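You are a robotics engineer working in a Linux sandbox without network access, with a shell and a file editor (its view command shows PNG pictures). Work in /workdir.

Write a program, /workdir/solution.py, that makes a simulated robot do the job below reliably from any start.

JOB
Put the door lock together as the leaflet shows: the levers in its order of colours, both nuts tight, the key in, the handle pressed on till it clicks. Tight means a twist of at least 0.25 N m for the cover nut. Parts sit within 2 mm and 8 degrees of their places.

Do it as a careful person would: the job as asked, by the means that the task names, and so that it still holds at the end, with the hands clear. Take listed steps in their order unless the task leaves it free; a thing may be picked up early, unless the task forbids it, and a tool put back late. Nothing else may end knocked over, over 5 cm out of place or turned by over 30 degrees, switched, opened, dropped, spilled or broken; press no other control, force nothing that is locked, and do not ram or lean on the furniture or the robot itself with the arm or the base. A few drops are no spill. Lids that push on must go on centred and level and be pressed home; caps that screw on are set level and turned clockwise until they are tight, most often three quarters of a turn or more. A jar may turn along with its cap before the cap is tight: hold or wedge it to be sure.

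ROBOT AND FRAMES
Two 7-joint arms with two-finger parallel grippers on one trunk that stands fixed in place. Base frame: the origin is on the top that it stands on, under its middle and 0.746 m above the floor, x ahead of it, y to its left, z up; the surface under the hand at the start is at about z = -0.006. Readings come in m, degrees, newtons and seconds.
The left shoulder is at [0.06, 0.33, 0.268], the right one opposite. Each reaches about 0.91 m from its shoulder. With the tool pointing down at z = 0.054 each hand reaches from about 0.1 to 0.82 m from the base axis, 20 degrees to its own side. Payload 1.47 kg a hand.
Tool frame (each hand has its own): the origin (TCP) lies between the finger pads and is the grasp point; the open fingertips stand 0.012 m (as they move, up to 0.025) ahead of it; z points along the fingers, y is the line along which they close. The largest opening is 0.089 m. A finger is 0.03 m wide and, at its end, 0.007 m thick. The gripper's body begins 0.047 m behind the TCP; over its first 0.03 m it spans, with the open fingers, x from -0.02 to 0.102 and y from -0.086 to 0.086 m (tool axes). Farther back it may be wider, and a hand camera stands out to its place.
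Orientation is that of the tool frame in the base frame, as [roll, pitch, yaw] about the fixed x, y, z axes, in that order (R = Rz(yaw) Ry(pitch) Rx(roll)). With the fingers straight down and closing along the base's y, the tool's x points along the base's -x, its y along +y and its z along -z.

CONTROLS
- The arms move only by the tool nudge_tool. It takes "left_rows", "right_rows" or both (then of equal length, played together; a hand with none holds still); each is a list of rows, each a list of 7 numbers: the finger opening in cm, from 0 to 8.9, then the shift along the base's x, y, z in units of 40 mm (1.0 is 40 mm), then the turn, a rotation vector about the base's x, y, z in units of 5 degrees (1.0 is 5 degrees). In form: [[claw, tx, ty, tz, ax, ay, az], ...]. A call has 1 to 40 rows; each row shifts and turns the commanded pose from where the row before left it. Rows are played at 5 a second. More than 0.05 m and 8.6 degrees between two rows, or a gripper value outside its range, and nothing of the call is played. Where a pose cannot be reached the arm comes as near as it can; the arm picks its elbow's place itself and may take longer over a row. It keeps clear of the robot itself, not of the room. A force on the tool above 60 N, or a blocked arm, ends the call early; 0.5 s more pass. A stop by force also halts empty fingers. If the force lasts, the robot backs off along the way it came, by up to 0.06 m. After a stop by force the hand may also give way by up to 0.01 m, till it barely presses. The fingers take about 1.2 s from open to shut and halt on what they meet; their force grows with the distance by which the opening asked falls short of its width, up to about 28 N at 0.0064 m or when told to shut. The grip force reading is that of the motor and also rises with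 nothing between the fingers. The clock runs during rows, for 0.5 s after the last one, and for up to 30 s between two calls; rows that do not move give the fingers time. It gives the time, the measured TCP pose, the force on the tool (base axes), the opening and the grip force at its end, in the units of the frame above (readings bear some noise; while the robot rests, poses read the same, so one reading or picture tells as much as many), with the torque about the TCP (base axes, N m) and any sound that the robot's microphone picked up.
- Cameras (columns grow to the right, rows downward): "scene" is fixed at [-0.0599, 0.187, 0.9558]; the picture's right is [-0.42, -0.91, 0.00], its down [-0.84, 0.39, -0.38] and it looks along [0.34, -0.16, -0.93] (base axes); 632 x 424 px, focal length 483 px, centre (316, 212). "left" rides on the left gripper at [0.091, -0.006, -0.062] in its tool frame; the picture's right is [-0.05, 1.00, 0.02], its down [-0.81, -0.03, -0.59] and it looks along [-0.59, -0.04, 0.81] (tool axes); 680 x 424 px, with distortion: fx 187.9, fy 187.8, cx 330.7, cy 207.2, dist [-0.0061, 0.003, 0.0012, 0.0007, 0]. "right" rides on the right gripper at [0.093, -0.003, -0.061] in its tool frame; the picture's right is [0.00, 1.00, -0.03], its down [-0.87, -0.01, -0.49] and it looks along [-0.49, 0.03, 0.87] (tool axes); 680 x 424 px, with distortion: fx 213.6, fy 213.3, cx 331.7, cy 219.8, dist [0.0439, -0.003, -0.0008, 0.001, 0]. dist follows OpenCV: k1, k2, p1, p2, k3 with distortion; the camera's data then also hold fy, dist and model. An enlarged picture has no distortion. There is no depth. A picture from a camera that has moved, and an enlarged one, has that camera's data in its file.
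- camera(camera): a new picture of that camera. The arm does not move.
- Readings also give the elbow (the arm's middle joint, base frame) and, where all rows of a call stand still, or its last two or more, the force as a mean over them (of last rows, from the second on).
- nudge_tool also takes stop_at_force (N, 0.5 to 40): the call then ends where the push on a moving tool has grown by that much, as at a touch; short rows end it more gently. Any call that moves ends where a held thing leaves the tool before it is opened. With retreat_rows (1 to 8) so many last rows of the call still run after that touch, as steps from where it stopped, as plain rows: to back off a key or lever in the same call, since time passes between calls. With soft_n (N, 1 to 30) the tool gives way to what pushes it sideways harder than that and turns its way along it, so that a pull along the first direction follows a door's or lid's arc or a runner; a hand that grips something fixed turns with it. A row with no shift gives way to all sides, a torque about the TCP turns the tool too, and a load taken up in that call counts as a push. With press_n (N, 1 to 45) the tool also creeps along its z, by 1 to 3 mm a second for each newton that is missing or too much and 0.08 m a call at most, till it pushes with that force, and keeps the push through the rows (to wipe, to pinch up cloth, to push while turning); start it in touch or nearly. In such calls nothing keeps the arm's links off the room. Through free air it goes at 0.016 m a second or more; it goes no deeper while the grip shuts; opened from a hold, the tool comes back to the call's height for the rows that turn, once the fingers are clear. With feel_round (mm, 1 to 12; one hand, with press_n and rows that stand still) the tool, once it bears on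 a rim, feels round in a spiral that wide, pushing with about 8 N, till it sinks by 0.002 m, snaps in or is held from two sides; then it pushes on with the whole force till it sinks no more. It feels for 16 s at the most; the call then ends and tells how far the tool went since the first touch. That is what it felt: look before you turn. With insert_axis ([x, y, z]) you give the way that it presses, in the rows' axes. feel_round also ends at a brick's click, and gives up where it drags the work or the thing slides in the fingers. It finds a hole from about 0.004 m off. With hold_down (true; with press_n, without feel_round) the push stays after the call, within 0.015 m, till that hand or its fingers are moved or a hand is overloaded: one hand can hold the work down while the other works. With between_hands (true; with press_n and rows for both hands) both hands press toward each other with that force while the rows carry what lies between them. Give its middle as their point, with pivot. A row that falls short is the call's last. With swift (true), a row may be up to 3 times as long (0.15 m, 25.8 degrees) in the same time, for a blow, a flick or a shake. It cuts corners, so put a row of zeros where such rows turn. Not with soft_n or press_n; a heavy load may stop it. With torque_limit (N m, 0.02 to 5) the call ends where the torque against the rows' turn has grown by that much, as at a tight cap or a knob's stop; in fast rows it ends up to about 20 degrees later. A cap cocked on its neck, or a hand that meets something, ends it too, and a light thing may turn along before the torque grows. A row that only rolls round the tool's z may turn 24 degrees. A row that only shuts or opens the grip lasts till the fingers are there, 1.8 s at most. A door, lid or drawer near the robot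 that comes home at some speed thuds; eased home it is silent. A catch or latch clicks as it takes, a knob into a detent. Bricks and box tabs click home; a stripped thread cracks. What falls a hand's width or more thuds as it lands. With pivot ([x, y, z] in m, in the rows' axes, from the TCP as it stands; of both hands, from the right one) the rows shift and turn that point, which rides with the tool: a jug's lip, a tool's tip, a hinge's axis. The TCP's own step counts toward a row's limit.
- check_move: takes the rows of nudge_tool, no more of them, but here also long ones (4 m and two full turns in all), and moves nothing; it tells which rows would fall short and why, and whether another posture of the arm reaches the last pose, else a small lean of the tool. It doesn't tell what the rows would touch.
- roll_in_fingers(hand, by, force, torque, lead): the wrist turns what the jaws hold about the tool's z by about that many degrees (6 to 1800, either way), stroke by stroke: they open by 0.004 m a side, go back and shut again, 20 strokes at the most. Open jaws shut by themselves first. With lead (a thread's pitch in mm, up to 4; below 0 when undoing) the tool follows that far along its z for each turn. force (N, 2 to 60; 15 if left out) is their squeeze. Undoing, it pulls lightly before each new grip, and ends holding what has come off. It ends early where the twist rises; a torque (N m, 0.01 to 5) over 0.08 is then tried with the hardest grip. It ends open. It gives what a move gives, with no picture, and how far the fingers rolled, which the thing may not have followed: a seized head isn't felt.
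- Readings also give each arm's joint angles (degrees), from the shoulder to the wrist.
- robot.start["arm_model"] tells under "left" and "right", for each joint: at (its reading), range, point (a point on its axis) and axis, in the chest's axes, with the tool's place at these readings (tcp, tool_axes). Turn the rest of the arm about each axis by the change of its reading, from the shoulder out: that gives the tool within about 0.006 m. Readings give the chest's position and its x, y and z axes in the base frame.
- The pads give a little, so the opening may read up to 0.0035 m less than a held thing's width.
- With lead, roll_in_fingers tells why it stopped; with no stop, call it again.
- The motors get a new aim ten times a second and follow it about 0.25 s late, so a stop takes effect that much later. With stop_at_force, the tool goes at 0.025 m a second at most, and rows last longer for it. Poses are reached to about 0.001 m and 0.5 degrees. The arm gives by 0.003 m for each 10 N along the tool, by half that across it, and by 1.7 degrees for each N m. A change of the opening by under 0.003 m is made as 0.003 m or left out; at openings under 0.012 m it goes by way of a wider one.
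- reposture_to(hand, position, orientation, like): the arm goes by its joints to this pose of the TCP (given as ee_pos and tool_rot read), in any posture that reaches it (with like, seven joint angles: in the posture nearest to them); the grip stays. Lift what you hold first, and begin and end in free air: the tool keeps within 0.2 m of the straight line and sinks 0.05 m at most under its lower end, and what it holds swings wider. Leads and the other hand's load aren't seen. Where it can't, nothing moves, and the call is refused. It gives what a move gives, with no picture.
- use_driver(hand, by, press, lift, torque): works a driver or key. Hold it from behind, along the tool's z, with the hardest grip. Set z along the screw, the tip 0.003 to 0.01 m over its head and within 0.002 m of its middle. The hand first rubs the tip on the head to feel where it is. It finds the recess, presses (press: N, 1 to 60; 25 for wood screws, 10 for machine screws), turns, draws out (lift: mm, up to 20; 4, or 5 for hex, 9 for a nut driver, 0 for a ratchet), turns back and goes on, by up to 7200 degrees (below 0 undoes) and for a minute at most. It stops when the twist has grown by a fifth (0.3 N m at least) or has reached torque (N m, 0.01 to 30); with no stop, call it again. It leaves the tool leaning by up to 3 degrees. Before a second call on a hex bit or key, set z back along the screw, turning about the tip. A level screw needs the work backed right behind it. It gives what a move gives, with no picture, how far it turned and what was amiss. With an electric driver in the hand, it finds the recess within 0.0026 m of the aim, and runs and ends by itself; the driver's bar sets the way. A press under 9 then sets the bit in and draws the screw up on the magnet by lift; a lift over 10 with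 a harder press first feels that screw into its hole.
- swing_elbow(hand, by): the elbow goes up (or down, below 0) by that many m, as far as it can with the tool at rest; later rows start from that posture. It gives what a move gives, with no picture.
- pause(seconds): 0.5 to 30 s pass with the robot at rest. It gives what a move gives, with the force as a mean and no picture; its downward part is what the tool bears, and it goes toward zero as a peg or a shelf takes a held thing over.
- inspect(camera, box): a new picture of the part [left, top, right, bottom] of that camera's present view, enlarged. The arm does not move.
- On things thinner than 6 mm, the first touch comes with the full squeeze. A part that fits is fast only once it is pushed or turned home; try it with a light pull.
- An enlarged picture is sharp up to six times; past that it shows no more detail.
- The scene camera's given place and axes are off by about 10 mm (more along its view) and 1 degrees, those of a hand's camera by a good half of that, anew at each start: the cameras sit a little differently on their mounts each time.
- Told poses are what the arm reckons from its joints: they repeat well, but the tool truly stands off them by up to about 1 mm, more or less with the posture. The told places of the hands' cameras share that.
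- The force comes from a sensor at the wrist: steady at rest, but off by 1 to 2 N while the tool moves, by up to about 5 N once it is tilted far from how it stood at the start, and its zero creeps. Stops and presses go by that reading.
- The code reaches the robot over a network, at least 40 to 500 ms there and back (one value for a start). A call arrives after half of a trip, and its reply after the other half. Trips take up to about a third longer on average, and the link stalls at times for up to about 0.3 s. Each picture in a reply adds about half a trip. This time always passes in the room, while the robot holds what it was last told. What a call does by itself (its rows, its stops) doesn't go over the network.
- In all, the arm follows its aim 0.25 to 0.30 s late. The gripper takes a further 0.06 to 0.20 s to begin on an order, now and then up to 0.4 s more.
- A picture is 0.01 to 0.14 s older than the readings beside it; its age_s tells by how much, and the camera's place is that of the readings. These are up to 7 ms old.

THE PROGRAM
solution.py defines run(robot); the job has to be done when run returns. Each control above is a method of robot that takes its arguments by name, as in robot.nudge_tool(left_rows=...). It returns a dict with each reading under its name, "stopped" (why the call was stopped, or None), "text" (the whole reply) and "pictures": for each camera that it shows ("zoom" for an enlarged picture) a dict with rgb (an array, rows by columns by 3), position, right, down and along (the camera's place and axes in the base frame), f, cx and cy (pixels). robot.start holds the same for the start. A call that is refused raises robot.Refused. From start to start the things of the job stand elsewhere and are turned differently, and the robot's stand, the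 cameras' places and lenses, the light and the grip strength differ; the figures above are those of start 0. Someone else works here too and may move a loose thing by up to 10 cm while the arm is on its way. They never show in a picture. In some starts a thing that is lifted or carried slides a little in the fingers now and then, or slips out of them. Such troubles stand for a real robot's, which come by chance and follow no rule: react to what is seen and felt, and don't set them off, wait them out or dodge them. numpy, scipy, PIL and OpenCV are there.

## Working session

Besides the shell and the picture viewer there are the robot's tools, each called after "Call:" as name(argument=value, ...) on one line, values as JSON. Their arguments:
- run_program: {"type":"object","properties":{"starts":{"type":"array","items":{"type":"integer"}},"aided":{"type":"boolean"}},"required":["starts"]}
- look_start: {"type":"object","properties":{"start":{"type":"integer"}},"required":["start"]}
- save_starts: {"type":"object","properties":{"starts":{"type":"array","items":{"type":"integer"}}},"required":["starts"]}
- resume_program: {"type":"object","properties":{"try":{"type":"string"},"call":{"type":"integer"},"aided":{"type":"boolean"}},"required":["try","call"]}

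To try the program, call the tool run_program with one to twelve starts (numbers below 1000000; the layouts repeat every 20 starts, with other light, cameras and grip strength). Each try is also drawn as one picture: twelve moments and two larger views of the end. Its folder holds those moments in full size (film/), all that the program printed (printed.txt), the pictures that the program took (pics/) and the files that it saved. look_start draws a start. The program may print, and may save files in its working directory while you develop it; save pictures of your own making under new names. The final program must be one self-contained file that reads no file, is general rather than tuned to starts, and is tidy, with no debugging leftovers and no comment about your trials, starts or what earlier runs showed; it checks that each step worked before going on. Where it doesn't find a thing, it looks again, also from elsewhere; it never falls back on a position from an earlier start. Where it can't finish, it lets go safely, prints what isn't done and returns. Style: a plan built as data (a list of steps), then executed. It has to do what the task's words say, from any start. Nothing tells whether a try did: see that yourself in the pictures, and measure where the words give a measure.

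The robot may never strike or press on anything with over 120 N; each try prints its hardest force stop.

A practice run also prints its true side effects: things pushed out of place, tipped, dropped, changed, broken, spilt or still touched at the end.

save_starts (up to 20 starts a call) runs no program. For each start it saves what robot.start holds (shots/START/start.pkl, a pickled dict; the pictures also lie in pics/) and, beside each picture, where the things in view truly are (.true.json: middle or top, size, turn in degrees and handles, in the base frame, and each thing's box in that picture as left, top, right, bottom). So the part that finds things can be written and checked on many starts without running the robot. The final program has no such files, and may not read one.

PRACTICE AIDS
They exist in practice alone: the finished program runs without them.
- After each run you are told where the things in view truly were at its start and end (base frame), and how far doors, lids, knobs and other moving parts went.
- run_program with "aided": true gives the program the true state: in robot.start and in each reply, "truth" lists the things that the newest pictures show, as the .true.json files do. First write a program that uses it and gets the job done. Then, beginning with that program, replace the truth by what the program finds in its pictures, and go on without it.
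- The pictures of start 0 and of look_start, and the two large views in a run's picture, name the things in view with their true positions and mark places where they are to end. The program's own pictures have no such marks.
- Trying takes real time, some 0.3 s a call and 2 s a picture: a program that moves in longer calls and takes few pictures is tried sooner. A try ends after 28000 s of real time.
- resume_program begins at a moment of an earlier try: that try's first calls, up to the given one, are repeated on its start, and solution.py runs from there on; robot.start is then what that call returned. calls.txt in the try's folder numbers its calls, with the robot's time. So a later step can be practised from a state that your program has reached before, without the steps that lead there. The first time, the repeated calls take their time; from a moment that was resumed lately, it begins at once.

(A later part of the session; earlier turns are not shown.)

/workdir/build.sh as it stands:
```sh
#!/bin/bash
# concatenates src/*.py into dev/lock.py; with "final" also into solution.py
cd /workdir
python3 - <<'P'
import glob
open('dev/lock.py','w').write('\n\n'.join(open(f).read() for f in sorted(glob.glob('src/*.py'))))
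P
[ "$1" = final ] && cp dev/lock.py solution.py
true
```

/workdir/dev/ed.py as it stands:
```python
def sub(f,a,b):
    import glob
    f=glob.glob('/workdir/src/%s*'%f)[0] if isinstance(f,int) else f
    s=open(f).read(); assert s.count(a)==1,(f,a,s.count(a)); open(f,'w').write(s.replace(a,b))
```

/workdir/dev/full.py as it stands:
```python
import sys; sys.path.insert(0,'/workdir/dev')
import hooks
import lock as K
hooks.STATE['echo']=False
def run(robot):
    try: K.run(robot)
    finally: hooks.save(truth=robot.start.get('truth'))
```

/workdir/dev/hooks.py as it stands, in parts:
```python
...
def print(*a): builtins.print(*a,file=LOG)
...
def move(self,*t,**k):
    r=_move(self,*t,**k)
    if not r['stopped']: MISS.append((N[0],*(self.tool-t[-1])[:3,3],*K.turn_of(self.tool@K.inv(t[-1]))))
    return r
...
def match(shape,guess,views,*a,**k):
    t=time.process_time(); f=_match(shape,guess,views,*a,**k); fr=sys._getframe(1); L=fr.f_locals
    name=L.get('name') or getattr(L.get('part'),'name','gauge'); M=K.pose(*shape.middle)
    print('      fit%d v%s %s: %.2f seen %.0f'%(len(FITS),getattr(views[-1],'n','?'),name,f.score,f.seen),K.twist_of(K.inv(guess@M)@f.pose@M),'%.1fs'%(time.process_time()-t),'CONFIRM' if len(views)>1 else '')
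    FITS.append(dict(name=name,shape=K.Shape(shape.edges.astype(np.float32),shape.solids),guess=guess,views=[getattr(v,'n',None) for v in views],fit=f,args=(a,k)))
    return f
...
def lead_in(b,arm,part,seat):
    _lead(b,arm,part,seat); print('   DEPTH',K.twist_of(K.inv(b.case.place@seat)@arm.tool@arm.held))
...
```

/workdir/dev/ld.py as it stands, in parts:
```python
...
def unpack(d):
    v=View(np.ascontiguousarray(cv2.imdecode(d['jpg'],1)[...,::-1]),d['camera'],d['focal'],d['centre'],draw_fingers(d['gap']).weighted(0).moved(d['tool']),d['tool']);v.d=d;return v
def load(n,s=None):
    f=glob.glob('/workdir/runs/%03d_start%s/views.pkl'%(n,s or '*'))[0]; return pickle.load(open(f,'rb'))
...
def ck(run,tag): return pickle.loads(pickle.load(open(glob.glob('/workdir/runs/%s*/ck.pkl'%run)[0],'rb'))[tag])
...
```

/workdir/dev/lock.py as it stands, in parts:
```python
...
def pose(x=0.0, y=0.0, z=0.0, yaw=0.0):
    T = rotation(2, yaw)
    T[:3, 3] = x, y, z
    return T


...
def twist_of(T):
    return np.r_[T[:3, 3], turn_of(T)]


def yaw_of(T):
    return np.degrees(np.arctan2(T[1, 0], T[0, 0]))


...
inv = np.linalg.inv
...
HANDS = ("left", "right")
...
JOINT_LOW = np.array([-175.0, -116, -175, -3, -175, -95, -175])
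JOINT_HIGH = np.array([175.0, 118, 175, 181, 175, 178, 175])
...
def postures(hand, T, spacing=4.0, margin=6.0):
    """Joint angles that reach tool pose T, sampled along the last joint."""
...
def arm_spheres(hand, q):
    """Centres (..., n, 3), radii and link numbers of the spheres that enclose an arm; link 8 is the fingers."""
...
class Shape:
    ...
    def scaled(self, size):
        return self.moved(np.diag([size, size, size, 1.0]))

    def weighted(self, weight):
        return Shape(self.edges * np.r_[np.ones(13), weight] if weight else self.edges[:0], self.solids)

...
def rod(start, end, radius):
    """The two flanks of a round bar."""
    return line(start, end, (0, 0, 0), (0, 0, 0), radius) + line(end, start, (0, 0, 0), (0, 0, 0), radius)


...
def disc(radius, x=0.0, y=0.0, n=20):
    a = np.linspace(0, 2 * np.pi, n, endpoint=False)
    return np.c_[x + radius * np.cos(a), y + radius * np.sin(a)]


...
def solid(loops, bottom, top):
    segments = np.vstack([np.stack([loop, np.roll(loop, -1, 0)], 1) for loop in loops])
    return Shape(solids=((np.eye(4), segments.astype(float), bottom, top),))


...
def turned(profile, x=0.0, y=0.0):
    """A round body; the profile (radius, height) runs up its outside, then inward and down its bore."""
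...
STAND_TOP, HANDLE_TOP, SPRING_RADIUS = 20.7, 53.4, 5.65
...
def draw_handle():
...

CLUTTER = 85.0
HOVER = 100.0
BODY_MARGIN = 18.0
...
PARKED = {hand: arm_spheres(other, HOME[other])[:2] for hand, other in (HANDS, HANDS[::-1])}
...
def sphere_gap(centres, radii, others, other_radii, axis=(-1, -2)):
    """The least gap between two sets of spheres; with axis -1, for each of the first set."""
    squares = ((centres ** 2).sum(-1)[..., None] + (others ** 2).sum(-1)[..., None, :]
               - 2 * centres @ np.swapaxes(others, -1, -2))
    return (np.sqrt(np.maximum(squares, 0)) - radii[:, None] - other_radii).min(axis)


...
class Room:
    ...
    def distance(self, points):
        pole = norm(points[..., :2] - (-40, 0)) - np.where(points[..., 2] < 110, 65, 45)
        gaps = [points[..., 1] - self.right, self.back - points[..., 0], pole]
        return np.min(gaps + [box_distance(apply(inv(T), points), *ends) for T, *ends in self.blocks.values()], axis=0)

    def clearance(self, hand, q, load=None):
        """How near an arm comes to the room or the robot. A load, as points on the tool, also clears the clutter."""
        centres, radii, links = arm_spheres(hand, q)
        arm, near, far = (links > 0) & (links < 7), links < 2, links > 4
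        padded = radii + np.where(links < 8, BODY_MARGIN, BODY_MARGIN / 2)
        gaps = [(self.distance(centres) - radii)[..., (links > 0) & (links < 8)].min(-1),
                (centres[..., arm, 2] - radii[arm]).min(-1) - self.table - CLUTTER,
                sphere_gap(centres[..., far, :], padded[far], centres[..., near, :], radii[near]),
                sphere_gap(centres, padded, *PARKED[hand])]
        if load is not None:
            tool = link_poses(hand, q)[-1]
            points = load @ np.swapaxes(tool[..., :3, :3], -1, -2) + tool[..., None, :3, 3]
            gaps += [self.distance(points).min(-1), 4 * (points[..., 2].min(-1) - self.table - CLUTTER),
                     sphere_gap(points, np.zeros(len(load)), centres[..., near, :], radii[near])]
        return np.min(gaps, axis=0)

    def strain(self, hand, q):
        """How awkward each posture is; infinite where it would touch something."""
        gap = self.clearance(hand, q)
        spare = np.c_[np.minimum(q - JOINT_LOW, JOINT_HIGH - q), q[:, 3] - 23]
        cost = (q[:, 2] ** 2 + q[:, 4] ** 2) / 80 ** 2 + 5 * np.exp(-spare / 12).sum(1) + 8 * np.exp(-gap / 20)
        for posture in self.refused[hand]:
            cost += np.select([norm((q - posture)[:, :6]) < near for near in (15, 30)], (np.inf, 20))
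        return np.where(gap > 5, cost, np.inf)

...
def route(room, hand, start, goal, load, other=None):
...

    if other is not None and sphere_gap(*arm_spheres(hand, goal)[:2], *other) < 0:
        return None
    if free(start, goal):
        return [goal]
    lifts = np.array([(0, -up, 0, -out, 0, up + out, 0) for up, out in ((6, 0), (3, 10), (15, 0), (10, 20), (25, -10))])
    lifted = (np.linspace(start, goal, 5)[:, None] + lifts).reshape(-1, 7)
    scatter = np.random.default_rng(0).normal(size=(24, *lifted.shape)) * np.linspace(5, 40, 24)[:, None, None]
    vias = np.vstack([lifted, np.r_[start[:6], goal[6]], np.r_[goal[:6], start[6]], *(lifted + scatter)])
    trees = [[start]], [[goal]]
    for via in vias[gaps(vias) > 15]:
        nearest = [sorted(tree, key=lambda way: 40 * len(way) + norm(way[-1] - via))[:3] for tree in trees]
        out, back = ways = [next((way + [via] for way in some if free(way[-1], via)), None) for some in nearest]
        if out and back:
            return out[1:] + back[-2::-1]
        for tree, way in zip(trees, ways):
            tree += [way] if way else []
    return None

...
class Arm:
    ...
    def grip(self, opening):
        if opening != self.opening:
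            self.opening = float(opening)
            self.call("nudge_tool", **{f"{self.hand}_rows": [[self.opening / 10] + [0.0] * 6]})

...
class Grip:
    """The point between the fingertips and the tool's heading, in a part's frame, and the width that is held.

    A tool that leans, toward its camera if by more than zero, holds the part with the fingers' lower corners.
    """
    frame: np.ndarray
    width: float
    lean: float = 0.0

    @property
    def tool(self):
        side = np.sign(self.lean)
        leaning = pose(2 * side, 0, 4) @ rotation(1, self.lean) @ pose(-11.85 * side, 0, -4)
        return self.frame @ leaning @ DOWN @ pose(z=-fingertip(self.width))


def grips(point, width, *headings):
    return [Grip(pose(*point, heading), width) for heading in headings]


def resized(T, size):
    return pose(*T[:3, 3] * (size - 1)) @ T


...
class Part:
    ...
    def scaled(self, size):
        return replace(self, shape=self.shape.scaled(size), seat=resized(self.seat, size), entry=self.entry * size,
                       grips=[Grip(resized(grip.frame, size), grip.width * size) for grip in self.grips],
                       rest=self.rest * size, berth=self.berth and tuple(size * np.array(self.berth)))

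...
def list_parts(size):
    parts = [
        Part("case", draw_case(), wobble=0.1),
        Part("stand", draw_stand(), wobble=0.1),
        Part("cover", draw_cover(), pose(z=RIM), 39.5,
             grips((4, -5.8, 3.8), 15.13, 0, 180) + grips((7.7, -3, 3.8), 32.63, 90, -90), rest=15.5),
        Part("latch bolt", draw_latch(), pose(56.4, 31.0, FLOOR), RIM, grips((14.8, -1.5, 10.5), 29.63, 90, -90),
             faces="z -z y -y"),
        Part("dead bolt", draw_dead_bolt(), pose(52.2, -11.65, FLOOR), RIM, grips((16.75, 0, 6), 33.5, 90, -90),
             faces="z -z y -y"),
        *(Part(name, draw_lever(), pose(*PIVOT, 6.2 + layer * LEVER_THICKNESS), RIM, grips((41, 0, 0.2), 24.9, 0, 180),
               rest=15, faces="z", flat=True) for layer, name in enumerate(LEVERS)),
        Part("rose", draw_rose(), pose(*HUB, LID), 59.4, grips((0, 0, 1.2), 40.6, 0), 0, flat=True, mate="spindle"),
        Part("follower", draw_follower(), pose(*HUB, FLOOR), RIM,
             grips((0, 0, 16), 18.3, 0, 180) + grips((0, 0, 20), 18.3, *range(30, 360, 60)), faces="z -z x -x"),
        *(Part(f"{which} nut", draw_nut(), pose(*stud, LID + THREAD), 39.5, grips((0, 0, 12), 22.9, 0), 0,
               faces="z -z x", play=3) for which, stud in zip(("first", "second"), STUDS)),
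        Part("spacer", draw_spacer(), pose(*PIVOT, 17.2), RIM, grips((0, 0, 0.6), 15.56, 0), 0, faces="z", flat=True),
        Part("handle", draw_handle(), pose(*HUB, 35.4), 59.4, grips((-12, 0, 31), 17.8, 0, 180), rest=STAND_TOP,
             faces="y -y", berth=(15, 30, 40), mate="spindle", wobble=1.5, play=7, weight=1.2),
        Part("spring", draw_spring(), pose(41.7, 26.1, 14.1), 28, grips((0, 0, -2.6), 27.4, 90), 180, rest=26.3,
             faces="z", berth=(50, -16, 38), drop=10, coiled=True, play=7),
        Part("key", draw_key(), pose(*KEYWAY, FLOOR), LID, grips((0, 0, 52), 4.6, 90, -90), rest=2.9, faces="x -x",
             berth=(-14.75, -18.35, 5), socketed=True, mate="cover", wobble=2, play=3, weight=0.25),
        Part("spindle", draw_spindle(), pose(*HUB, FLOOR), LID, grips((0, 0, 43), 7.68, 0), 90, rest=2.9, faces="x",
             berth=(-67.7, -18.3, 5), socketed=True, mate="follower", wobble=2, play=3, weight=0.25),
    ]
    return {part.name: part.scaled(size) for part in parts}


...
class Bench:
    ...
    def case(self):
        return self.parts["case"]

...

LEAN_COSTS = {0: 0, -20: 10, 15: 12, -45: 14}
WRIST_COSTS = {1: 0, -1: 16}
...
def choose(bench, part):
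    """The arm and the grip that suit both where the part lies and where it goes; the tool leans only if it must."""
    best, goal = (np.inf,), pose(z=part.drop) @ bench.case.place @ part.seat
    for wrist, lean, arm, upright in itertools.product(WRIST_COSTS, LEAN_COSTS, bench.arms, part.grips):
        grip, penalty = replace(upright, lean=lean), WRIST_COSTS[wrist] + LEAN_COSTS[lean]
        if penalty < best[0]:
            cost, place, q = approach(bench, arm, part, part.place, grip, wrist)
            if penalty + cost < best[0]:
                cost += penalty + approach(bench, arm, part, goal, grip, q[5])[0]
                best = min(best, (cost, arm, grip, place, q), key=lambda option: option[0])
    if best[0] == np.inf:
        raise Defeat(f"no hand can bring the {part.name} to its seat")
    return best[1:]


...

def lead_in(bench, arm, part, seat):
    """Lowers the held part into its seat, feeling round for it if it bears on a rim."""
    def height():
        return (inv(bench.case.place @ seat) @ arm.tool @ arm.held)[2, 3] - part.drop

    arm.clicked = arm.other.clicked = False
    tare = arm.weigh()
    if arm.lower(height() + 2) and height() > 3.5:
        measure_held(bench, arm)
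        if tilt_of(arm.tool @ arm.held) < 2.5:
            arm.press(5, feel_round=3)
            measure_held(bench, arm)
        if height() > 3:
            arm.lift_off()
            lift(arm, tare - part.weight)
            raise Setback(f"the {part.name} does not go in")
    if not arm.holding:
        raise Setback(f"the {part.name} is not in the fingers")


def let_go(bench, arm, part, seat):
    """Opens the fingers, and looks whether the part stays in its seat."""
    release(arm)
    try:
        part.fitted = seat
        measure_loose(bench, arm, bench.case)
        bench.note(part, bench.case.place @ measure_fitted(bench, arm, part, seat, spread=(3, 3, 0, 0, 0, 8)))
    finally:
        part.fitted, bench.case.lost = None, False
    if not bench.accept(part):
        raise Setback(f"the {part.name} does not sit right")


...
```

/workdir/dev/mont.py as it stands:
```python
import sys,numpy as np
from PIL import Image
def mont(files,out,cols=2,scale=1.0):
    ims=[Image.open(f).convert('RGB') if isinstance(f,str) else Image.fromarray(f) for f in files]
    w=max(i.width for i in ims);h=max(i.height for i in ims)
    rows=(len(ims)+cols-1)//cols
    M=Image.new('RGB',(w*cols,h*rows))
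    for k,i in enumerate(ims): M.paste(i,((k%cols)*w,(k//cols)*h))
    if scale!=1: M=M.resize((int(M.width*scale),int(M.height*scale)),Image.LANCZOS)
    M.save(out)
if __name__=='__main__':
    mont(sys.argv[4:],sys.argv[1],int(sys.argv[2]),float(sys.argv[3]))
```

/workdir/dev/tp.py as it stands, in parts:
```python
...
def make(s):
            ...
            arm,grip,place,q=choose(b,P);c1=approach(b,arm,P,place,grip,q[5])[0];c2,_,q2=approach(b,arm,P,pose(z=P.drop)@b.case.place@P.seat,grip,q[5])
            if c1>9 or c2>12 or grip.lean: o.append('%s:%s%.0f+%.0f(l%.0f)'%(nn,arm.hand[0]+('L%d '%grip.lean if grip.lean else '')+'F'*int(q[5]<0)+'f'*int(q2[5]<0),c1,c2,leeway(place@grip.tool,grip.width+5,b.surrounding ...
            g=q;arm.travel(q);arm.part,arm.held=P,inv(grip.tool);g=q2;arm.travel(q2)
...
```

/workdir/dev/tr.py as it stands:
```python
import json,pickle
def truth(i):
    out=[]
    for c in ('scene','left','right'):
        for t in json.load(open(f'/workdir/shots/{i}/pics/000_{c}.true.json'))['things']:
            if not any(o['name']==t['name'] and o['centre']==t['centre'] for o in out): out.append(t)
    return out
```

View /workdir/dev/a.png

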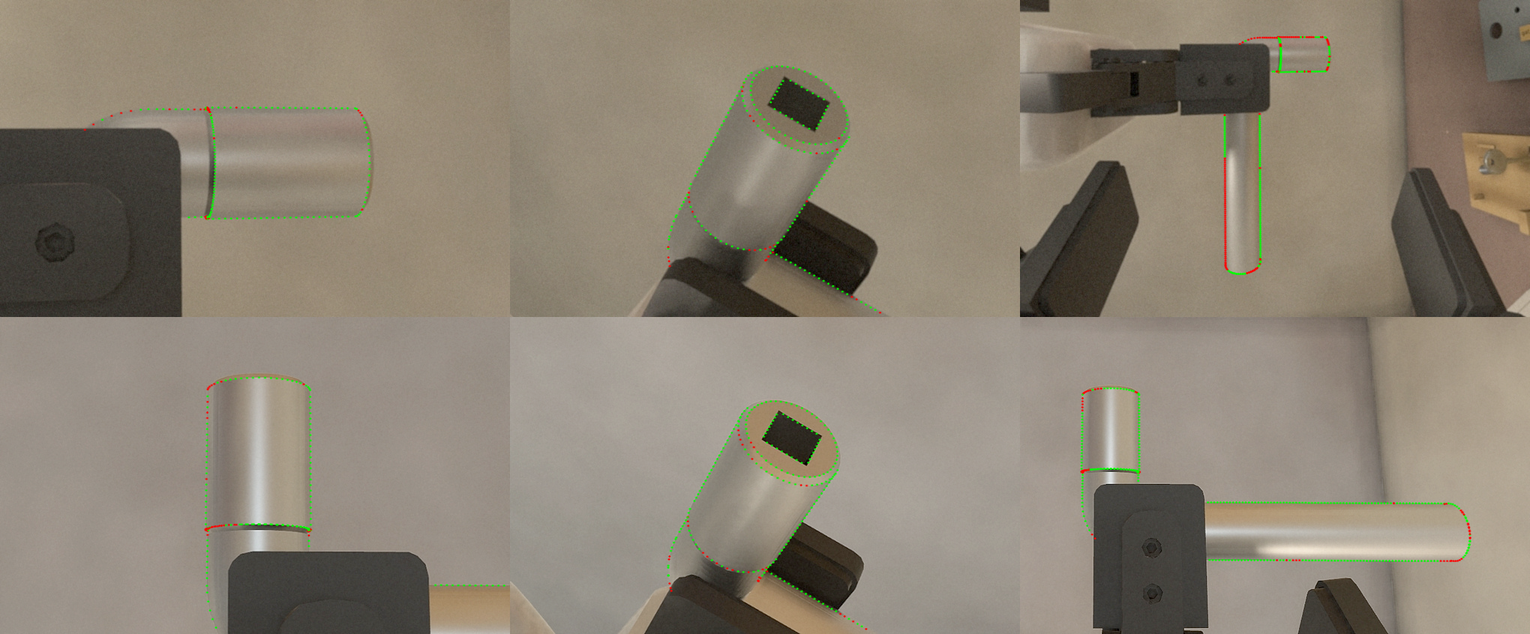

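```bash
cd /workdir/dev; export OMP_NUM_THREADS=1; python - <<'EOF'
from ed import sub
sub(35,"radius, height, curve, length = 8.9, 44.5, 11.0, 107.3","radius, height, curve, length = 8.9, 44.75, 10.5, 107.15")
sub(35,"""    neck = (turned([(9.2, 0), (9.2, 20)]) + rod((0, 0, 20), (0, 0, height - curve), radius)
            + solid([disc(8.7)], 0, height - curve / 2))
    return neck + bend""","""    collar = turned([(8.25, 0), (9.25, 1), (9.25, 26.2), (radius, 27.2)]).weighted(2)
    neck = rod((0, 0, 27.2), (0, 0, height - curve), radius) + solid([disc(8.7)], 1, height - curve / 2)
    return collar + neck + bend""")
sub(35,"20.7, 53.4, 5.65","20.7, 53.65, 5.65")
EOF
cd ..; ./build.sh; cd dev; cat > t14.py <<'EOF'
from ld import *
import re
R=[]
for f in sorted(glob.glob('../runs/0[23]*/log.txt')):
    for l in open(f):
        m=re.match(r'\s+#(\d+) t\d+ ([lr]) repos.*\[([^\]]*)\] cl',l)
        if m:
            h='left' if m[2]=='l' else 'right';q=np.array(m[3].split(),float);c,r,k=arm_spheres(h,q)
            g=[sphere_gap(c[s],r[s],c[k<2],r[k<2]) for s in ((k>4)&(k<8),k==8)]+[sphere_gap(c[s],r[s],*PARKED[h]) for s in (k<8,k==8)]
            R.append((*g,f[8:19],m[1],h[0],q))
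for j in range(4):
    print(j)
    for r in sorted(R,key=lambda r:r[j])[:7]: print('  ',np.round(r[:4]),*r[4:])
for run,tag in (('034','end'),):
    b=ck(run,tag)['bench']
    for h in HANDS:
        for q in b.room.refused[h]:
            c,r,k=arm_spheres(h,q);print(h,q.round(),np.round([sphere_gap(c[s],r[s],c[k<2],r[k<2]) for s in ((k>4)&(k<8),k==8)]+[sphere_gap(c[s],r[s],*PARKED[h]) for s in (k<8,k==8)]))
EOF
python t14.py; grep -E "#(87[0-9]|88[0-9]) " ../runs/034_start45/log.txt | grep -E "repos|REF"; grep -A8 "== .*follower" ../runs/031_start55/log.txt | cut -c1-200
```

```text
0
   [ 37.  58. 432. 568.] 031_start45 79 l [ -60.  -52.   48.  162. -140.  -65. -107.]
   [ 38.  55. 365. 447.] 031_start46 277 l [ -91.  -57.   39.  168. -141.  -62.   94.]
   [ 42.  45. 405. 515.] 033_start48 339 r [ 82. -49. -49. 163. 139. -62. -31.]
   [ 45.  47. 408. 510.] 033_start48 271 r [ 86. -53. -51. 163. 137. -64. -27.]
   [ 45.  48. 409. 512.] 033_start48 238 r [ 74. -42. -46. 161. 145. -56. 139.]
   [ 47.  49. 409. 511.] 033_start48 305 r [ 83. -50. -50. 162. 139. -62. -30.]
   [ 51.  83. 365. 443.] 031_start46 274 l [ -84.  -53.   37.  166. -141.  -56.  112.]
1
   [ 42.  45. 405. 515.] 033_start48 339 r [ 82. -49. -49. 163. 139. -62. -31.]
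   [ 45.  47. 408. 510.] 033_start48 271 r [ 86. -53. -51. 163. 137. -64. -27.]
   [ 45.  48. 409. 512.] 033_start48 238 r [ 74. -42. -46. 161. 145. -56. 139.]
   [ 47.  49. 409. 511.] 033_start48 305 r [ 83. -50. -50. 162. 139. -62. -30.]
   [ 38.  55. 365. 447.] 031_start46 277 l [ -91.  -57.   39.  168. -141.  -62.   94.]
   [ 37.  58. 432. 568.] 031_start45 79 l [ -60.  -52.   48.  162. -140.  -65. -107.]
   [ 65.  62. 393. 464.] 033_start45 395 r [-17. -42.  28. 151.   6.  92. 144.]
2
   [364. 498.   7.  39.] 028_start41 320 l [-66.  41. -15.  77.  12.  64.   4.]
   [363. 467.  16.  32.] 028_start41 331 l [-53.  38. -30.  78.  23.  73.   3.]
   [354. 437.  28.  40.] 031_start47 111 l [-66.  16.  -9.  86.   6.  78.  11.]
   [320. 456.  34.  40.] 028_start41 333 l [-48.  18. -22. 108. -24.  36.  71.]
   [385. 462.  37.  41.] 031_start47 28 l [-69.  52. -10.  45.   8.  84.  44.]
   [386. 460.  37.  60.] 033_start48 208 l [-60.  68. -54.  39.  49.  87. -99.]
   [298. 413.  38.  56.] 028_start41 112 r [ 76.  10.   2. 120.  -1.  50.   4.]
3
   [363. 467.  16.  32.] 028_start41 331 l [-53.  38. -30.  78.  23.  73.   3.]
   [320. 480.  39.  33.] 028_start41 339 l [-49.  18. -21. 108. -24.  36.  -4.]
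   [364. 498.   7.  39.] 028_start41 320 l [-66.  41. -15.  77.  12.  64.   4.]
   [354. 437.  28.  40.] 031_start47 111 l [-66.  16.  -9.  86.   6.  78.  11.]
   [320. 456.  34.  40.] 028_start41 333 l [-48.  18. -22. 108. -24.  36.  71.]
   [385. 462.  37.  41.] 031_start47 28 l [-69.  52. -10.  45.   8.  84.  44.]
   [360. 426.  44.  53.] 028_start41 332 l [-49.  15. -25.  81. -12.  74.  53.]
right [ 80.  10. -67. 125.  12.  52. -92.] [289. 353. 456. 537.]
   #881 t1248 l repos [296.5 350.5 594.4] g44.4 F [-0.7 -0.8 -0.2] [  5. -20.  -0.  70.   0. 130.  -0.] cl132  
   #882 REFUSED the robot refused reposture_to: it found no way there; nothing moved
   #883 t1250 r repos [ 138.9 -203.3  568.3] g32.8 F [ 0.3 -0.2  1.2] [-12. -25.  30.  73.  12. 156.  21.] cl40  
   #884 REFUSED the robot refused reposture_to: it found no way there; nothing moved
   #885 t1251 r repos [  75.  -191.2  583.5] g32.8 F [ 0.1 -0.9  0.8] [  0. -20.  36.  70.  18. 167.  30.] cl37  
   #886 REFUSED the robot refused reposture_to: it found no way there; nothing moved
   #887 t1253 r repos [ 220.1 -331.9  577.9] g32.8 F [ 0.6 -0.5  0.8] [-38. -34.  19.  80.  -0. 135.   1.] cl72  
   #888 t1255 l repos [ 506.8 -206.6  152.6] g44.4 F [-0.9 -1.1 -0.4] [-50.  56.  -0.  44.   0.  80.  31.] cl117  
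```

```bash
cd /workdir/dev; export OMP_NUM_THREADS=1; grep -h -B1 -A3 "REFUSED" ../runs/0{28,30,31}*/log.txt | grep -E "repos|choose|REF" | cut -c1-150 | head -20; cat > t12.py <<'EOF'
from tp import *
b=make(35);P=b.parts['follower'];h='left'
for lean in (0,-20,15,25,-30,-45,-60):
  R=[]
  for g in P.grips:
    low=P.place@replace(g,lean=lean).tool;o=[]
    for T in (low,pose(z=105)@low):
        q=postures(h,T)
        if not len(q): o.append((-99,));continue
        c,r,k=arm_spheres(h,q);cl=b.room.clearance(h,q);i=cl.argmax();c=c[i]
        o.append((round(cl[i]),np.round([sphere_gap(c[s],r[s],c[k<2],r[k<2]) for s in ((k>4)&(k<8),k==8)]+[(c[:,2]-r)[(k>0)&(k<7)].min()]),q[i].round()))
    R.append((min(o[0][0],o[1][0]),round(yaw_of(g.frame)),o))
  print(lean,max(R,key=lambda r:r[0]))
EOF
python t12.py
```

```text
   #339 t420 l repos [ 241.5 -256.3  196. ] g88.8 F [-0.4  0.5 -0.9] [-49.  18. -21. 108. -24.  36.  -4.] cl46  
   #340 REFUSED the robot refused reposture_to: it found no way there; nothing moved
PRINT Trying again: the robot refused reposture_to: it found no way there; nothing moved.
   #341 REFUSED the robot refused reposture_to: it found no way there; nothing moved
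PRINT Trying again: the robot refused reposture_to: it found no way there; nothing moved.
   #342 REFUSED the robot refused reposture_to: it found no way there; nothing moved
PRINT Trying again: the robot refused reposture_to: it found no way there; nothing moved.
   #343 REFUSED the robot refused reposture_to: it found no way there; nothing moved
PRINT Stopped: the robot refused reposture_to: it found no way there; nothing moved. Not done: set_in cover, set_in first nut, tighten first nut, set_
   #288 t423 r repos [ 484.  -226.8  329.3] g15.5 F [-0.3  0.6  0.4] [ 50. -44. -29. 157.  68.  -4. -35.] cl134  
   #289 REFUSED the robot refused reposture_to: it found no way there; nothing moved
PRINT Trying again: the robot refused reposture_to: it found no way there; nothing moved.
   #290 REFUSED the robot refused reposture_to: it found no way there; nothing moved
PRINT Trying again: the robot refused reposture_to: it found no way there; nothing moved.
   #291 REFUSED the robot refused reposture_to: it found no way there; nothing moved
PRINT Trying again: the robot refused reposture_to: it found no way there; nothing moved.
   #292 REFUSED the robot refused reposture_to: it found no way there; nothing moved
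PRINT Trying again: the robot refused reposture_to: it found no way there; nothing moved.
   #293 REFUSED the robot refused reposture_to: it found no way there; nothing moved
PRINT Stopped: the robot refused reposture_to: it found no way there; nothing moved. Not done: set_in spacer, set_in cover, set_in first nut, tighten 
0 (-99, 0, [(-99,), (-25, array([ -7.,   1., 210.]), array([-127.,  -66.,   32.,  173., -149.,  -72.,  136.]))])
-20 (-18, 150, [(-18, array([ -0.,  -9., 145.]), array([-115.,    1.,   31.,  165., -166.,  -33.,   12.])), (-18, array([  0.,  -5., 210.]), array([-167.,   66.,  128.,  165.,  152.,  -70.,  104.]))])
15 (2, 30, [(4, array([ 22.,  16., 148.]), array([-143.,   11.,  102.,  165.,  164.,  -33., -156.])), (2, array([ 20.,  20., 210.]), array([-153.,   49.,  132.,  164.,  154.,  -69., -124.]))])
25 (11, 30, [(11, array([ 40.,  20., 140.]), array([-160.,  -35.,   99.,  160., -142.,  -48.,  128.])), (16, array([ 40.,  25., 210.]), array([-134.,   60.,  115.,  159.,  148.,  -78., -112.]))])
-30 (-12, 150, [(-10, array([  8.,   1., 134.]), array([ -51.,   17.,  -42.,  159., -152.,  -42.,  -12.])), (-12, array([  6.,   5., 210.]), array([-159.,   84.,  118.,  162.,  146.,  -80.,  112.]))])
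-45 (-6, 150, [(-3, array([ 15.,  13., 108.]), array([ 155.,   27.,  105.,  171.,  -13.,   62., -148.])), (-6, array([ 12.,  16., 210.]), array([ 132.,   48.,  134.,  167.,   -6.,   90., -140.]))])
-60 (-4, -150, [(-4, array([45., 34., 73.]), array([-136.,  -93.,  104.,  145.,   52.,  118.,  116.])), (25, array([ 43.,  38., 178.]), array([-148.,   45.,   97.,  150.,  -20.,  103., -144.]))])
```

```bash
cd /workdir/dev; export OMP_NUM_THREADS=1; python - <<'EOF'
from ed import sub
sub(50,'''        arm, near, far = (links > 0) & (links < 7), links < 2, links > 4
        padded = radii + np.where(links < 8, BODY_MARGIN, BODY_MARGIN / 2)
        gaps = [(self.distance(centres) - radii)[..., (links > 0) & (links < 8)].min(-1),
                (centres[..., arm, 2] - radii[arm]).min(-1) - self.table - CLUTTER,
                sphere_gap(centres[..., far, :], padded[far], centres[..., near, :], radii[near]),
                sphere_gap(centres, padded, *PARKED[hand])]
''','''        arm, near, far = (links > 0) & (links < 8), links < 2, links > 4
        over_table = centres[..., 2] - self.table - np.where(links < 7, CLUTTER, RACKS)
        to_robot = np.minimum(sphere_gap(centres[..., far, :], radii[far], centres[..., near, :], radii[near]),
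                              sphere_gap(centres, radii, *PARKED[hand]))
        gaps = [(self.distance(centres) - radii)[..., arm].min(-1),
                ((over_table - radii) * np.where(links < 7, 1, 3))[..., arm].min(-1),
                np.maximum(to_robot - BODY_MARGIN, to_robot / 2)]
''')
sub(50,'CLUTTER = 85.0\n','CLUTTER, RACKS = 85.0, 18.0\n')
sub(50,'''        cost = (q[:, 2] ** 2 + q[:, 4] ** 2) / 80 ** 2 + 5 * np.exp(-spare / 12).sum(1) + 8 * np.exp(-gap / 20)
''','''        cost = (q[:, 2] ** 2 + q[:, 4] ** 2) / 80 ** 2 + 5 * np.exp(-spare / 12).sum(1)
        cost += 8 * np.exp(-gap / 20) + 40 * np.exp(-gap / 6)
''')
sub(50,'''    vias = np.vstack([lifted, np.r_[start[:6], goal[6]], np.r_[goal[:6], start[6]], *(lifted + scatter)])
''','''    vias = np.vstack([lifted, np.r_[start[:6], goal[6]], np.r_[goal[:6], start[6]], *(lifted + scatter)])
    vias = np.clip(vias, JOINT_LOW + 10, JOINT_HIGH - 10)
''')
sub(70,'15: 12, -45: 14}','15: 12, -45: 14, 28: 18}')
sub(60,'''    lean: float = 0.0

''','''    lean: float = 0.0
    cost: float = 0.0

''')
sub(60,'''holds the part with the fingers' lower corners.
''','''holds the part with the fingers' lower corners.
    A grip has a cost if it keeps the camera from seeing what matters.
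''')
sub(60,'''def grips(point, width, *headings):
    return [Grip(pose(*point, heading), width) for heading in headings]''','''def grips(point, width, *headings, cost=0.0):
    return [Grip(pose(*point, heading), width, cost=cost) for heading in headings]''')
sub(60,'''                       grips=[Grip(resized(grip.frame, size), grip.width * size) for grip in self.grips],''','''                       grips=[replace(g, frame=resized(g.frame, size), width=g.width * size) for g in self.grips],''')
sub(60,'''59.4, grips((-12, 0, 31), 17.8, 0, 180), rest=STAND_TOP,
''','''59.4,
             grips((-12, 0, 31), 17.8, 0) + grips((-12, 0, 31), 17.8, 180, cost=25), rest=STAND_TOP,
''')
sub(70,'WRIST_COSTS[wrist] + LEAN_COSTS[lean]','WRIST_COSTS[wrist] + LEAN_COSTS[lean] + upright.cost')
sub(70,'''def let_go(bench''','''def square_up(bench, arm, seat):
    """Turns the held part, and what it is keyed to, to the heading of its seat."""
    place = arm.aim @ arm.held
    turn = yaw_of(inv(place) @ bench.case.place @ seat)
    if abs(turn) > 1.5:
        arm.move(pose(z=0.5) @ place @ pose(yaw=turn) @ inv(arm.held), turn=2)


def let_go(bench''')
sub(70,'''        lead_in(bench, arm, part, seat)
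''','''        lead_in(bench, arm, part, seat)
        if part.mate and part.period:
            square_up(bench, arm, seat)
''')
s=open('tp.py').read().replace("if c1>9 or c2>12 or grip.lean:","if c1>9 or c2>12 or grip.lean or grip.cost:").replace("+'F'*int","+'C'*(grip.cost>0)+'F'*int");open('tp.py','w').write(s)
EOF
cd ..; ./build.sh; cd dev; (python tp.py 20 21 22 23 24 25 26 27 28 29 > o1.txt 2>&1 &  python tp.py 30 31 32 33 34 35 36 37 38 39 > o2.txt 2>&1; wait); cat o1.txt o2.txt
python - <<'EOF'
from ld import *
D=load(34);S=draw_handle().scaled(.9845)
for i in (116,118):
    F=D['fits'][i];v=unpack(D['views'][F['views'][-1]]);a,k=F['args'];f=match(S,F['guess'],[v],*a,**k);print(f.score,twist_of(inv(F['guess'])@f.pose))
for i in (119,120,123,126):
    F=D['fits'][i];v=unpack(D['views'][F['views'][-1]]);a,k=F['args'];f=match(S,F['guess'],[v],*a,**k);print(f.score,twist_of(inv(F['guess'])@f.pose))
EOF
```

```text
20 14s 56 moves spar:rL15 10+2(l20) covr:rL-20 7+3(l20) sect:lL-45 6+1(l20)
21 11s 42 moves sprg:l11+3(l-2) covr:lL15 4+1(l20)
22 10s 39 moves keyy:rL-20 1+4(l20)
23 11s 45 moves sprg:l10+3(l-2) covr:rL15 6+0(l20)
24 12s 56 moves latt:l11+3(l20) sprg:lL-20 1+4(l2) covr:l15+1(l20) firt:r10+0(l20)
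25 11s 52 moves folr:rL-20 4+1(l20) sprg:l11+3(l-3)
26 13s 63 moves spar:rL15 4+2(l20) covr:lL-20 7+2(l20)
27 13s 52 moves firr:r4+13(l20) covr:r1+12(l20) sect:lL-20 0+3(l20) keyy:rL-45 5+2(l11)
28 23s 70 moves folr:l1+13(l19) firr:l6+18(l20) secr:l0+15(l18) thir:l0+15(l20) four:l0+15(l20) spar:r1+16(l20) covr:rL-45 4+3(l20) sect:rL15 1+5(l20) keyy:rL-45 1+3(l9) spie:rL-20 1+4(l19)
29 11s 45 moves
30 11s 41 moves folr:lL-45 5+2(l20)
31 10s 52 moves
32 11s 45 moves folr:lL-45 7+4(l20) firr:lL15 5+4(l17)
33 11s 50 moves folr:lL28 4+2(l20)
34 11s 40 moves covr:l9+0(l20) sect:l11+0(l20)
35 11s 43 moves folr:lL28 14+6(l20) sprg:l17+2(l-3)
36 15s 67 moves firr:r2+12(l15) secr:rL-45 6+8(l15) four:r9+10(l20) covr:rL-45 4+3(l20) sect:lL-20 1+2(l20) keyy:rL-45 3+2(l11)
37 10s 45 moves
38 12s 55 moves folr:lL-45 10+3(l20) four:lL-20 8+4(l20)
39 11s 50 moves firr:rL28 3+6(l12)
0.6923928194888943 [-0.24 -0.45  0.86 -0.21 -1.28 -0.24]
0.671921015782008 [-0.12 -0.12  0.67  0.1  -0.88 -0.06]
0.6071920763026203 [ 2.86 -0.37 -0.62 -0.22  1.15 -0.1 ]
0.5136453645346835 [ 2.8  -0.18 -0.19 -0.14  0.54  0.04]
0.5374084826875032 [ 2.75 -0.21 -1.05 -0.19  1.04 -0.02]
0.64422849618227 [ 2.85 -0.15 -0.91 -0.02  1.14 -0.12]
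```

```bash
cd /workdir
cp dev/full.py solution.py
```

```text
(no output)
```

Call:
run_program(starts=[61,62,68,75])

```text
start 61: the program ran to its end; ended at 491 s after 379 calls; force stops 0; side effects: none; picture: runs/037_start61/film.png
truly, at the start (base frame, m): lock case middle [0.3, 0.01, 0.012], turned -106.0 degrees; red lock lever middle [0.323, 0.159, 0.008], turned -100.0 degrees; yellow lock lever middle [0.272, 0.17, 0.008], turned -103.0 degrees; green lock lever middle [0.432, 0.132, 0.008], turned -103.0 degrees; blue lock lever middle [0.373, 0.147, 0.008], turned -105.0 degrees; latch bolt middle [0.458, -0.082, 0.002], turned 88.0 degrees; dead bolt middle [0.389, -0.059, 0.002], turned 83.0 degrees; brass follower middle [0.17, 0.148, 0.004], turned -108.0 degrees; nylon spacer middle [0.327, 0.227, -0.005], turned -83.0 degrees; handle rose middle [0.355, 0.271, -0.004], turned -92.0 degrees; lock cover middle [0.206, -0.293, 0.014], turned 4.0 degrees; square spindle middle [0.359, -0.192, 0.024], turned 170.0 degrees; door key middle [0.362, -0.245, 0.032], turned -92.0 degrees; coil spring middle [0.386, -0.298, 0.019], turned 92.0 degrees; cover nut middle [0.46, 0.239, 0.002], turned 116.0 degrees; cover nut middle [0.553, 0.122, 0.002], turned 79.0 degrees
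truly, at the end (base frame, m): lock case middle [0.3, 0.009, 0.012], turned -106.0 degrees; red lock lever middle [0.323, 0.159, 0.008], turned -100.0 degrees; yellow lock lever middle [0.272, 0.17, 0.008], turned -103.0 degrees; green lock lever middle [0.432, 0.132, 0.008], turned -103.0 degrees; blue lock lever middle [0.373, 0.147, 0.008], turned -105.0 degrees; latch bolt middle [0.327, -0.012, 0.004], turned -106.0 degrees; dead bolt middle [0.389, -0.059, 0.002], turned 83.0 degrees; brass follower middle [0.329, 0.053, 0.007], turned -107.0 degrees; nylon spacer middle [0.327, 0.227, -0.005], turned -83.0 degrees; handle rose middle [0.355, 0.271, -0.004], turned -92.0 degrees; lock cover middle [0.206, -0.293, 0.014], turned 4.0 degrees; square spindle middle [0.36, -0.192, 0.024], turned 170.0 degrees; door key middle [0.36, -0.246, 0.033], turned -92.0 degrees; coil spring middle [0.388, -0.296, 0.019], turned 86.0 degrees; cover nut middle [0.46, 0.239, 0.002], turned 116.0 degrees; cover nut middle [0.553, 0.122, 0.002], turned 79.0 degrees

start 62: the program ran to its end; ended at 1591 s after 1043 calls; force stops 0; side effects: none; picture: runs/037_start62/film.png
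truly, at the start (base frame, m): lock case middle [0.248, -0.436, 0.02], turned -108.0 degrees; red lock lever middle [0.251, -0.197, 0.017], turned 102.0 degrees; yellow lock lever middle [0.372, -0.221, 0.017], turned 69.0 degrees; green lock lever middle [0.309, -0.21, 0.017], turned 79.0 degrees; blue lock lever middle [0.191, -0.193, 0.017], turned 78.0 degrees; latch bolt middle [0.345, -0.453, 0.009], turned -107.0 degrees; dead bolt middle [0.425, -0.469, 0.01], turned -92.0 degrees; brass follower middle [0.428, -0.271, 0.012], turned 164.0 degrees; nylon spacer middle [0.282, -0.133, 0.002], turned -109.0 degrees; handle rose middle [0.334, -0.116, 0.004], turned -85.0 degrees; lock cover middle [0.176, -0.666, 0.023], turned 49.0 degrees; square spindle middle [0.38, -0.597, 0.032], turned 85.0 degrees; door key middle [0.377, -0.65, 0.04], turned -93.0 degrees; coil spring middle [0.373, -0.713, 0.027], turned -93.0 degrees; cover nut middle [0.409, -0.128, 0.009], turned 138.0 degrees; cover nut middle [0.203, -0.067, 0.009], turned 115.0 degrees
truly, at the end (base frame, m): lock case middle [0.245, -0.443, 0.02], turned -113.0 degrees; red lock lever middle [0.229, -0.45, 0.008], turned -113.0 degrees; yellow lock lever middle [0.229, -0.45, 0.011], turned -113.0 degrees; green lock lever middle [0.229, -0.45, 0.014], turned -113.0 degrees; blue lock lever middle [0.229, -0.45, 0.017], turned -113.0 degrees; latch bolt middle [0.269, -0.465, 0.012], turned -113.0 degrees; dead bolt middle [0.222, -0.468, 0.013], turned -113.0 degrees; brass follower middle [0.279, -0.403, 0.015], turned -114.0 degrees; nylon spacer middle [0.238, -0.429, 0.021], turned -146.0 degrees; handle rose middle [0.272, -0.4, 0.032], turned 10.0 degrees; lock cover middle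 [0.244, -0.443, 0.031], turned -113.0 degrees; square spindle middle [0.272, -0.4, 0.031], turned 156.0 degrees; door key middle [0.206, -0.445, 0.039], turned -114.0 degrees; cover nut middle [0.188, -0.479, 0.037], turned -128.0 degrees; cover nut middle [0.273, -0.436, 0.037], turned -94.0 degrees; door handle middle [0.291, -0.356, 0.064], turned -114.0 degrees

start 68: the program ran to its end; ended at 727 s after 473 calls; force stops 0; side effects: none; picture: runs/037_start68/film.png
truly, at the start (base frame, m): lock case middle [0.226, -0.285, 0.017], turned -81.0 degrees; red lock lever middle [0.19, -0.149, 0.013], turned -80.0 degrees; yellow lock lever middle [0.364, -0.116, 0.013], turned -73.0 degrees; green lock lever middle [0.247, -0.136, 0.013], turned -78.0 degrees; blue lock lever middle [0.308, -0.125, 0.013], turned -77.0 degrees; latch bolt middle [0.451, -0.316, 0.006], turned 59.0 degrees; dead bolt middle [0.358, -0.313, 0.006], turned 109.0 degrees; brass follower middle [0.255, 0.015, 0.009], turned -81.0 degrees; nylon spacer middle [0.268, -0.022, -0.001], turned -123.0 degrees; handle rose middle [0.33, 0.039, 0.0], turned -83.0 degrees; lock cover middle [0.099, -0.497, 0.019], turned 117.0 degrees; square spindle middle [0.365, -0.518, 0.029], turned 156.0 degrees; door key middle [0.354, -0.572, 0.038], turned -106.0 degrees; coil spring middle [0.342, -0.636, 0.024], turned 79.0 degrees; cover nut middle [0.492, -0.027, 0.006], turned 109.0 degrees; cover nut middle [0.483, -0.163, 0.006], turned 115.0 degrees
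truly, at the end (base frame, m): lock case middle [0.225, -0.284, 0.017], turned -82.0 degrees; yellow lock lever middle [0.216, -0.299, 0.008], turned -82.0 degrees; blue lock lever middle [0.216, -0.3, 0.014], turned -82.0 degrees; latch bolt middle [0.259, -0.292, 0.009], turned -82.0 degrees; dead bolt middle [0.218, -0.32, 0.009], turned -82.0 degrees; brass follower middle [0.234, -0.231, 0.012], turned -82.0 degrees; nylon spacer middle [0.211, -0.277, 0.018], turned -99.0 degrees; handle rose middle [0.33, 0.039, 0.0], turned -83.0 degrees; lock cover middle [0.099, -0.497, 0.019], turned 117.0 degrees; square spindle middle [0.365, -0.518, 0.029], turned 156.0 degrees; door key middle [0.354, -0.572, 0.038], turned -106.0 degrees; coil spring middle [0.259, -0.322, 0.011], turned 98.0 degrees; cover nut middle [0.492, -0.027, 0.006], turned 109.0 degrees; cover nut middle [0.483, -0.163, 0.006], turned 115.0 degrees; door handle middle [0.396, -0.598, 0.047], turned -98.0 degrees

start 75: the program ran to its end; ended at 159 s after 94 calls; force stops 0; side effects: none; picture: runs/037_start75/film.png
truly, at the start (base frame, m): lock case middle [0.268, -0.041, 0.012], turned -99.0 degrees; red lock lever middle [0.245, 0.143, 0.009], turned -93.0 degrees; yellow lock lever middle [0.406, 0.144, 0.009], turned -89.0 degrees; green lock lever middle [0.301, 0.143, 0.009], turned -94.0 degrees; blue lock lever middle [0.353, 0.144, 0.009], turned -93.0 degrees; latch bolt middle [0.444, -0.048, 0.002], turned 87.0 degrees; dead bolt middle [0.365, -0.066, 0.002], turned 93.0 degrees; brass follower middle [0.126, 0.266, 0.004], turned -79.0 degrees; nylon spacer middle [0.268, 0.31, -0.005], turned -117.0 degrees; handle rose middle [0.354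, 0.29, -0.004], turned -34.0 degrees; lock cover middle [0.282, -0.224, 0.014], turned 71.0 degrees; square spindle middle [0.405, -0.161, 0.024], turned 160.0 degrees; door key middle [0.399, -0.213, 0.032], turned -97.0 degrees; coil spring middle [0.412, -0.277, 0.019], turned 79.0 degrees; cover nut middle [0.386, 0.372, 0.002], turned 122.0 degrees; cover nut middle [0.448, 0.292, 0.002], turned 92.0 degrees
truly, at the end (base frame, m): lock case middle [0.268, -0.041, 0.012], turned -99.0 degrees; red lock lever middle [0.245, 0.143, 0.009], turned -93.0 degrees; yellow lock lever middle [0.406, 0.144, 0.009], turned -89.0 degrees; green lock lever middle [0.301, 0.143, 0.009], turned -94.0 degrees; blue lock lever middle [0.353, 0.144, 0.009], turned -93.0 degrees; latch bolt middle [0.295, -0.057, 0.005], turned -99.0 degrees; dead bolt middle [0.365, -0.066, 0.002], turned 93.0 degrees; brass follower middle [0.126, 0.266, 0.004], turned -79.0 degrees; nylon spacer middle [0.268, 0.31, -0.005], turned -117.0 degrees; handle rose middle [0.354, 0.29, -0.004], turned -34.0 degrees; lock cover middle [0.282, -0.224, 0.014], turned 71.0 degrees; square spindle middle [0.405, -0.161, 0.024], turned 160.0 degrees; door key middle [0.399, -0.213, 0.032], turned -97.0 degrees; coil spring middle [0.412, -0.277, 0.019], turned 79.0 degrees; cover nut middle [0.386, 0.372, 0.002], turned 122.0 degrees; cover nut middle [0.448, 0.292, 0.002], turned 92.0 degrees
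```

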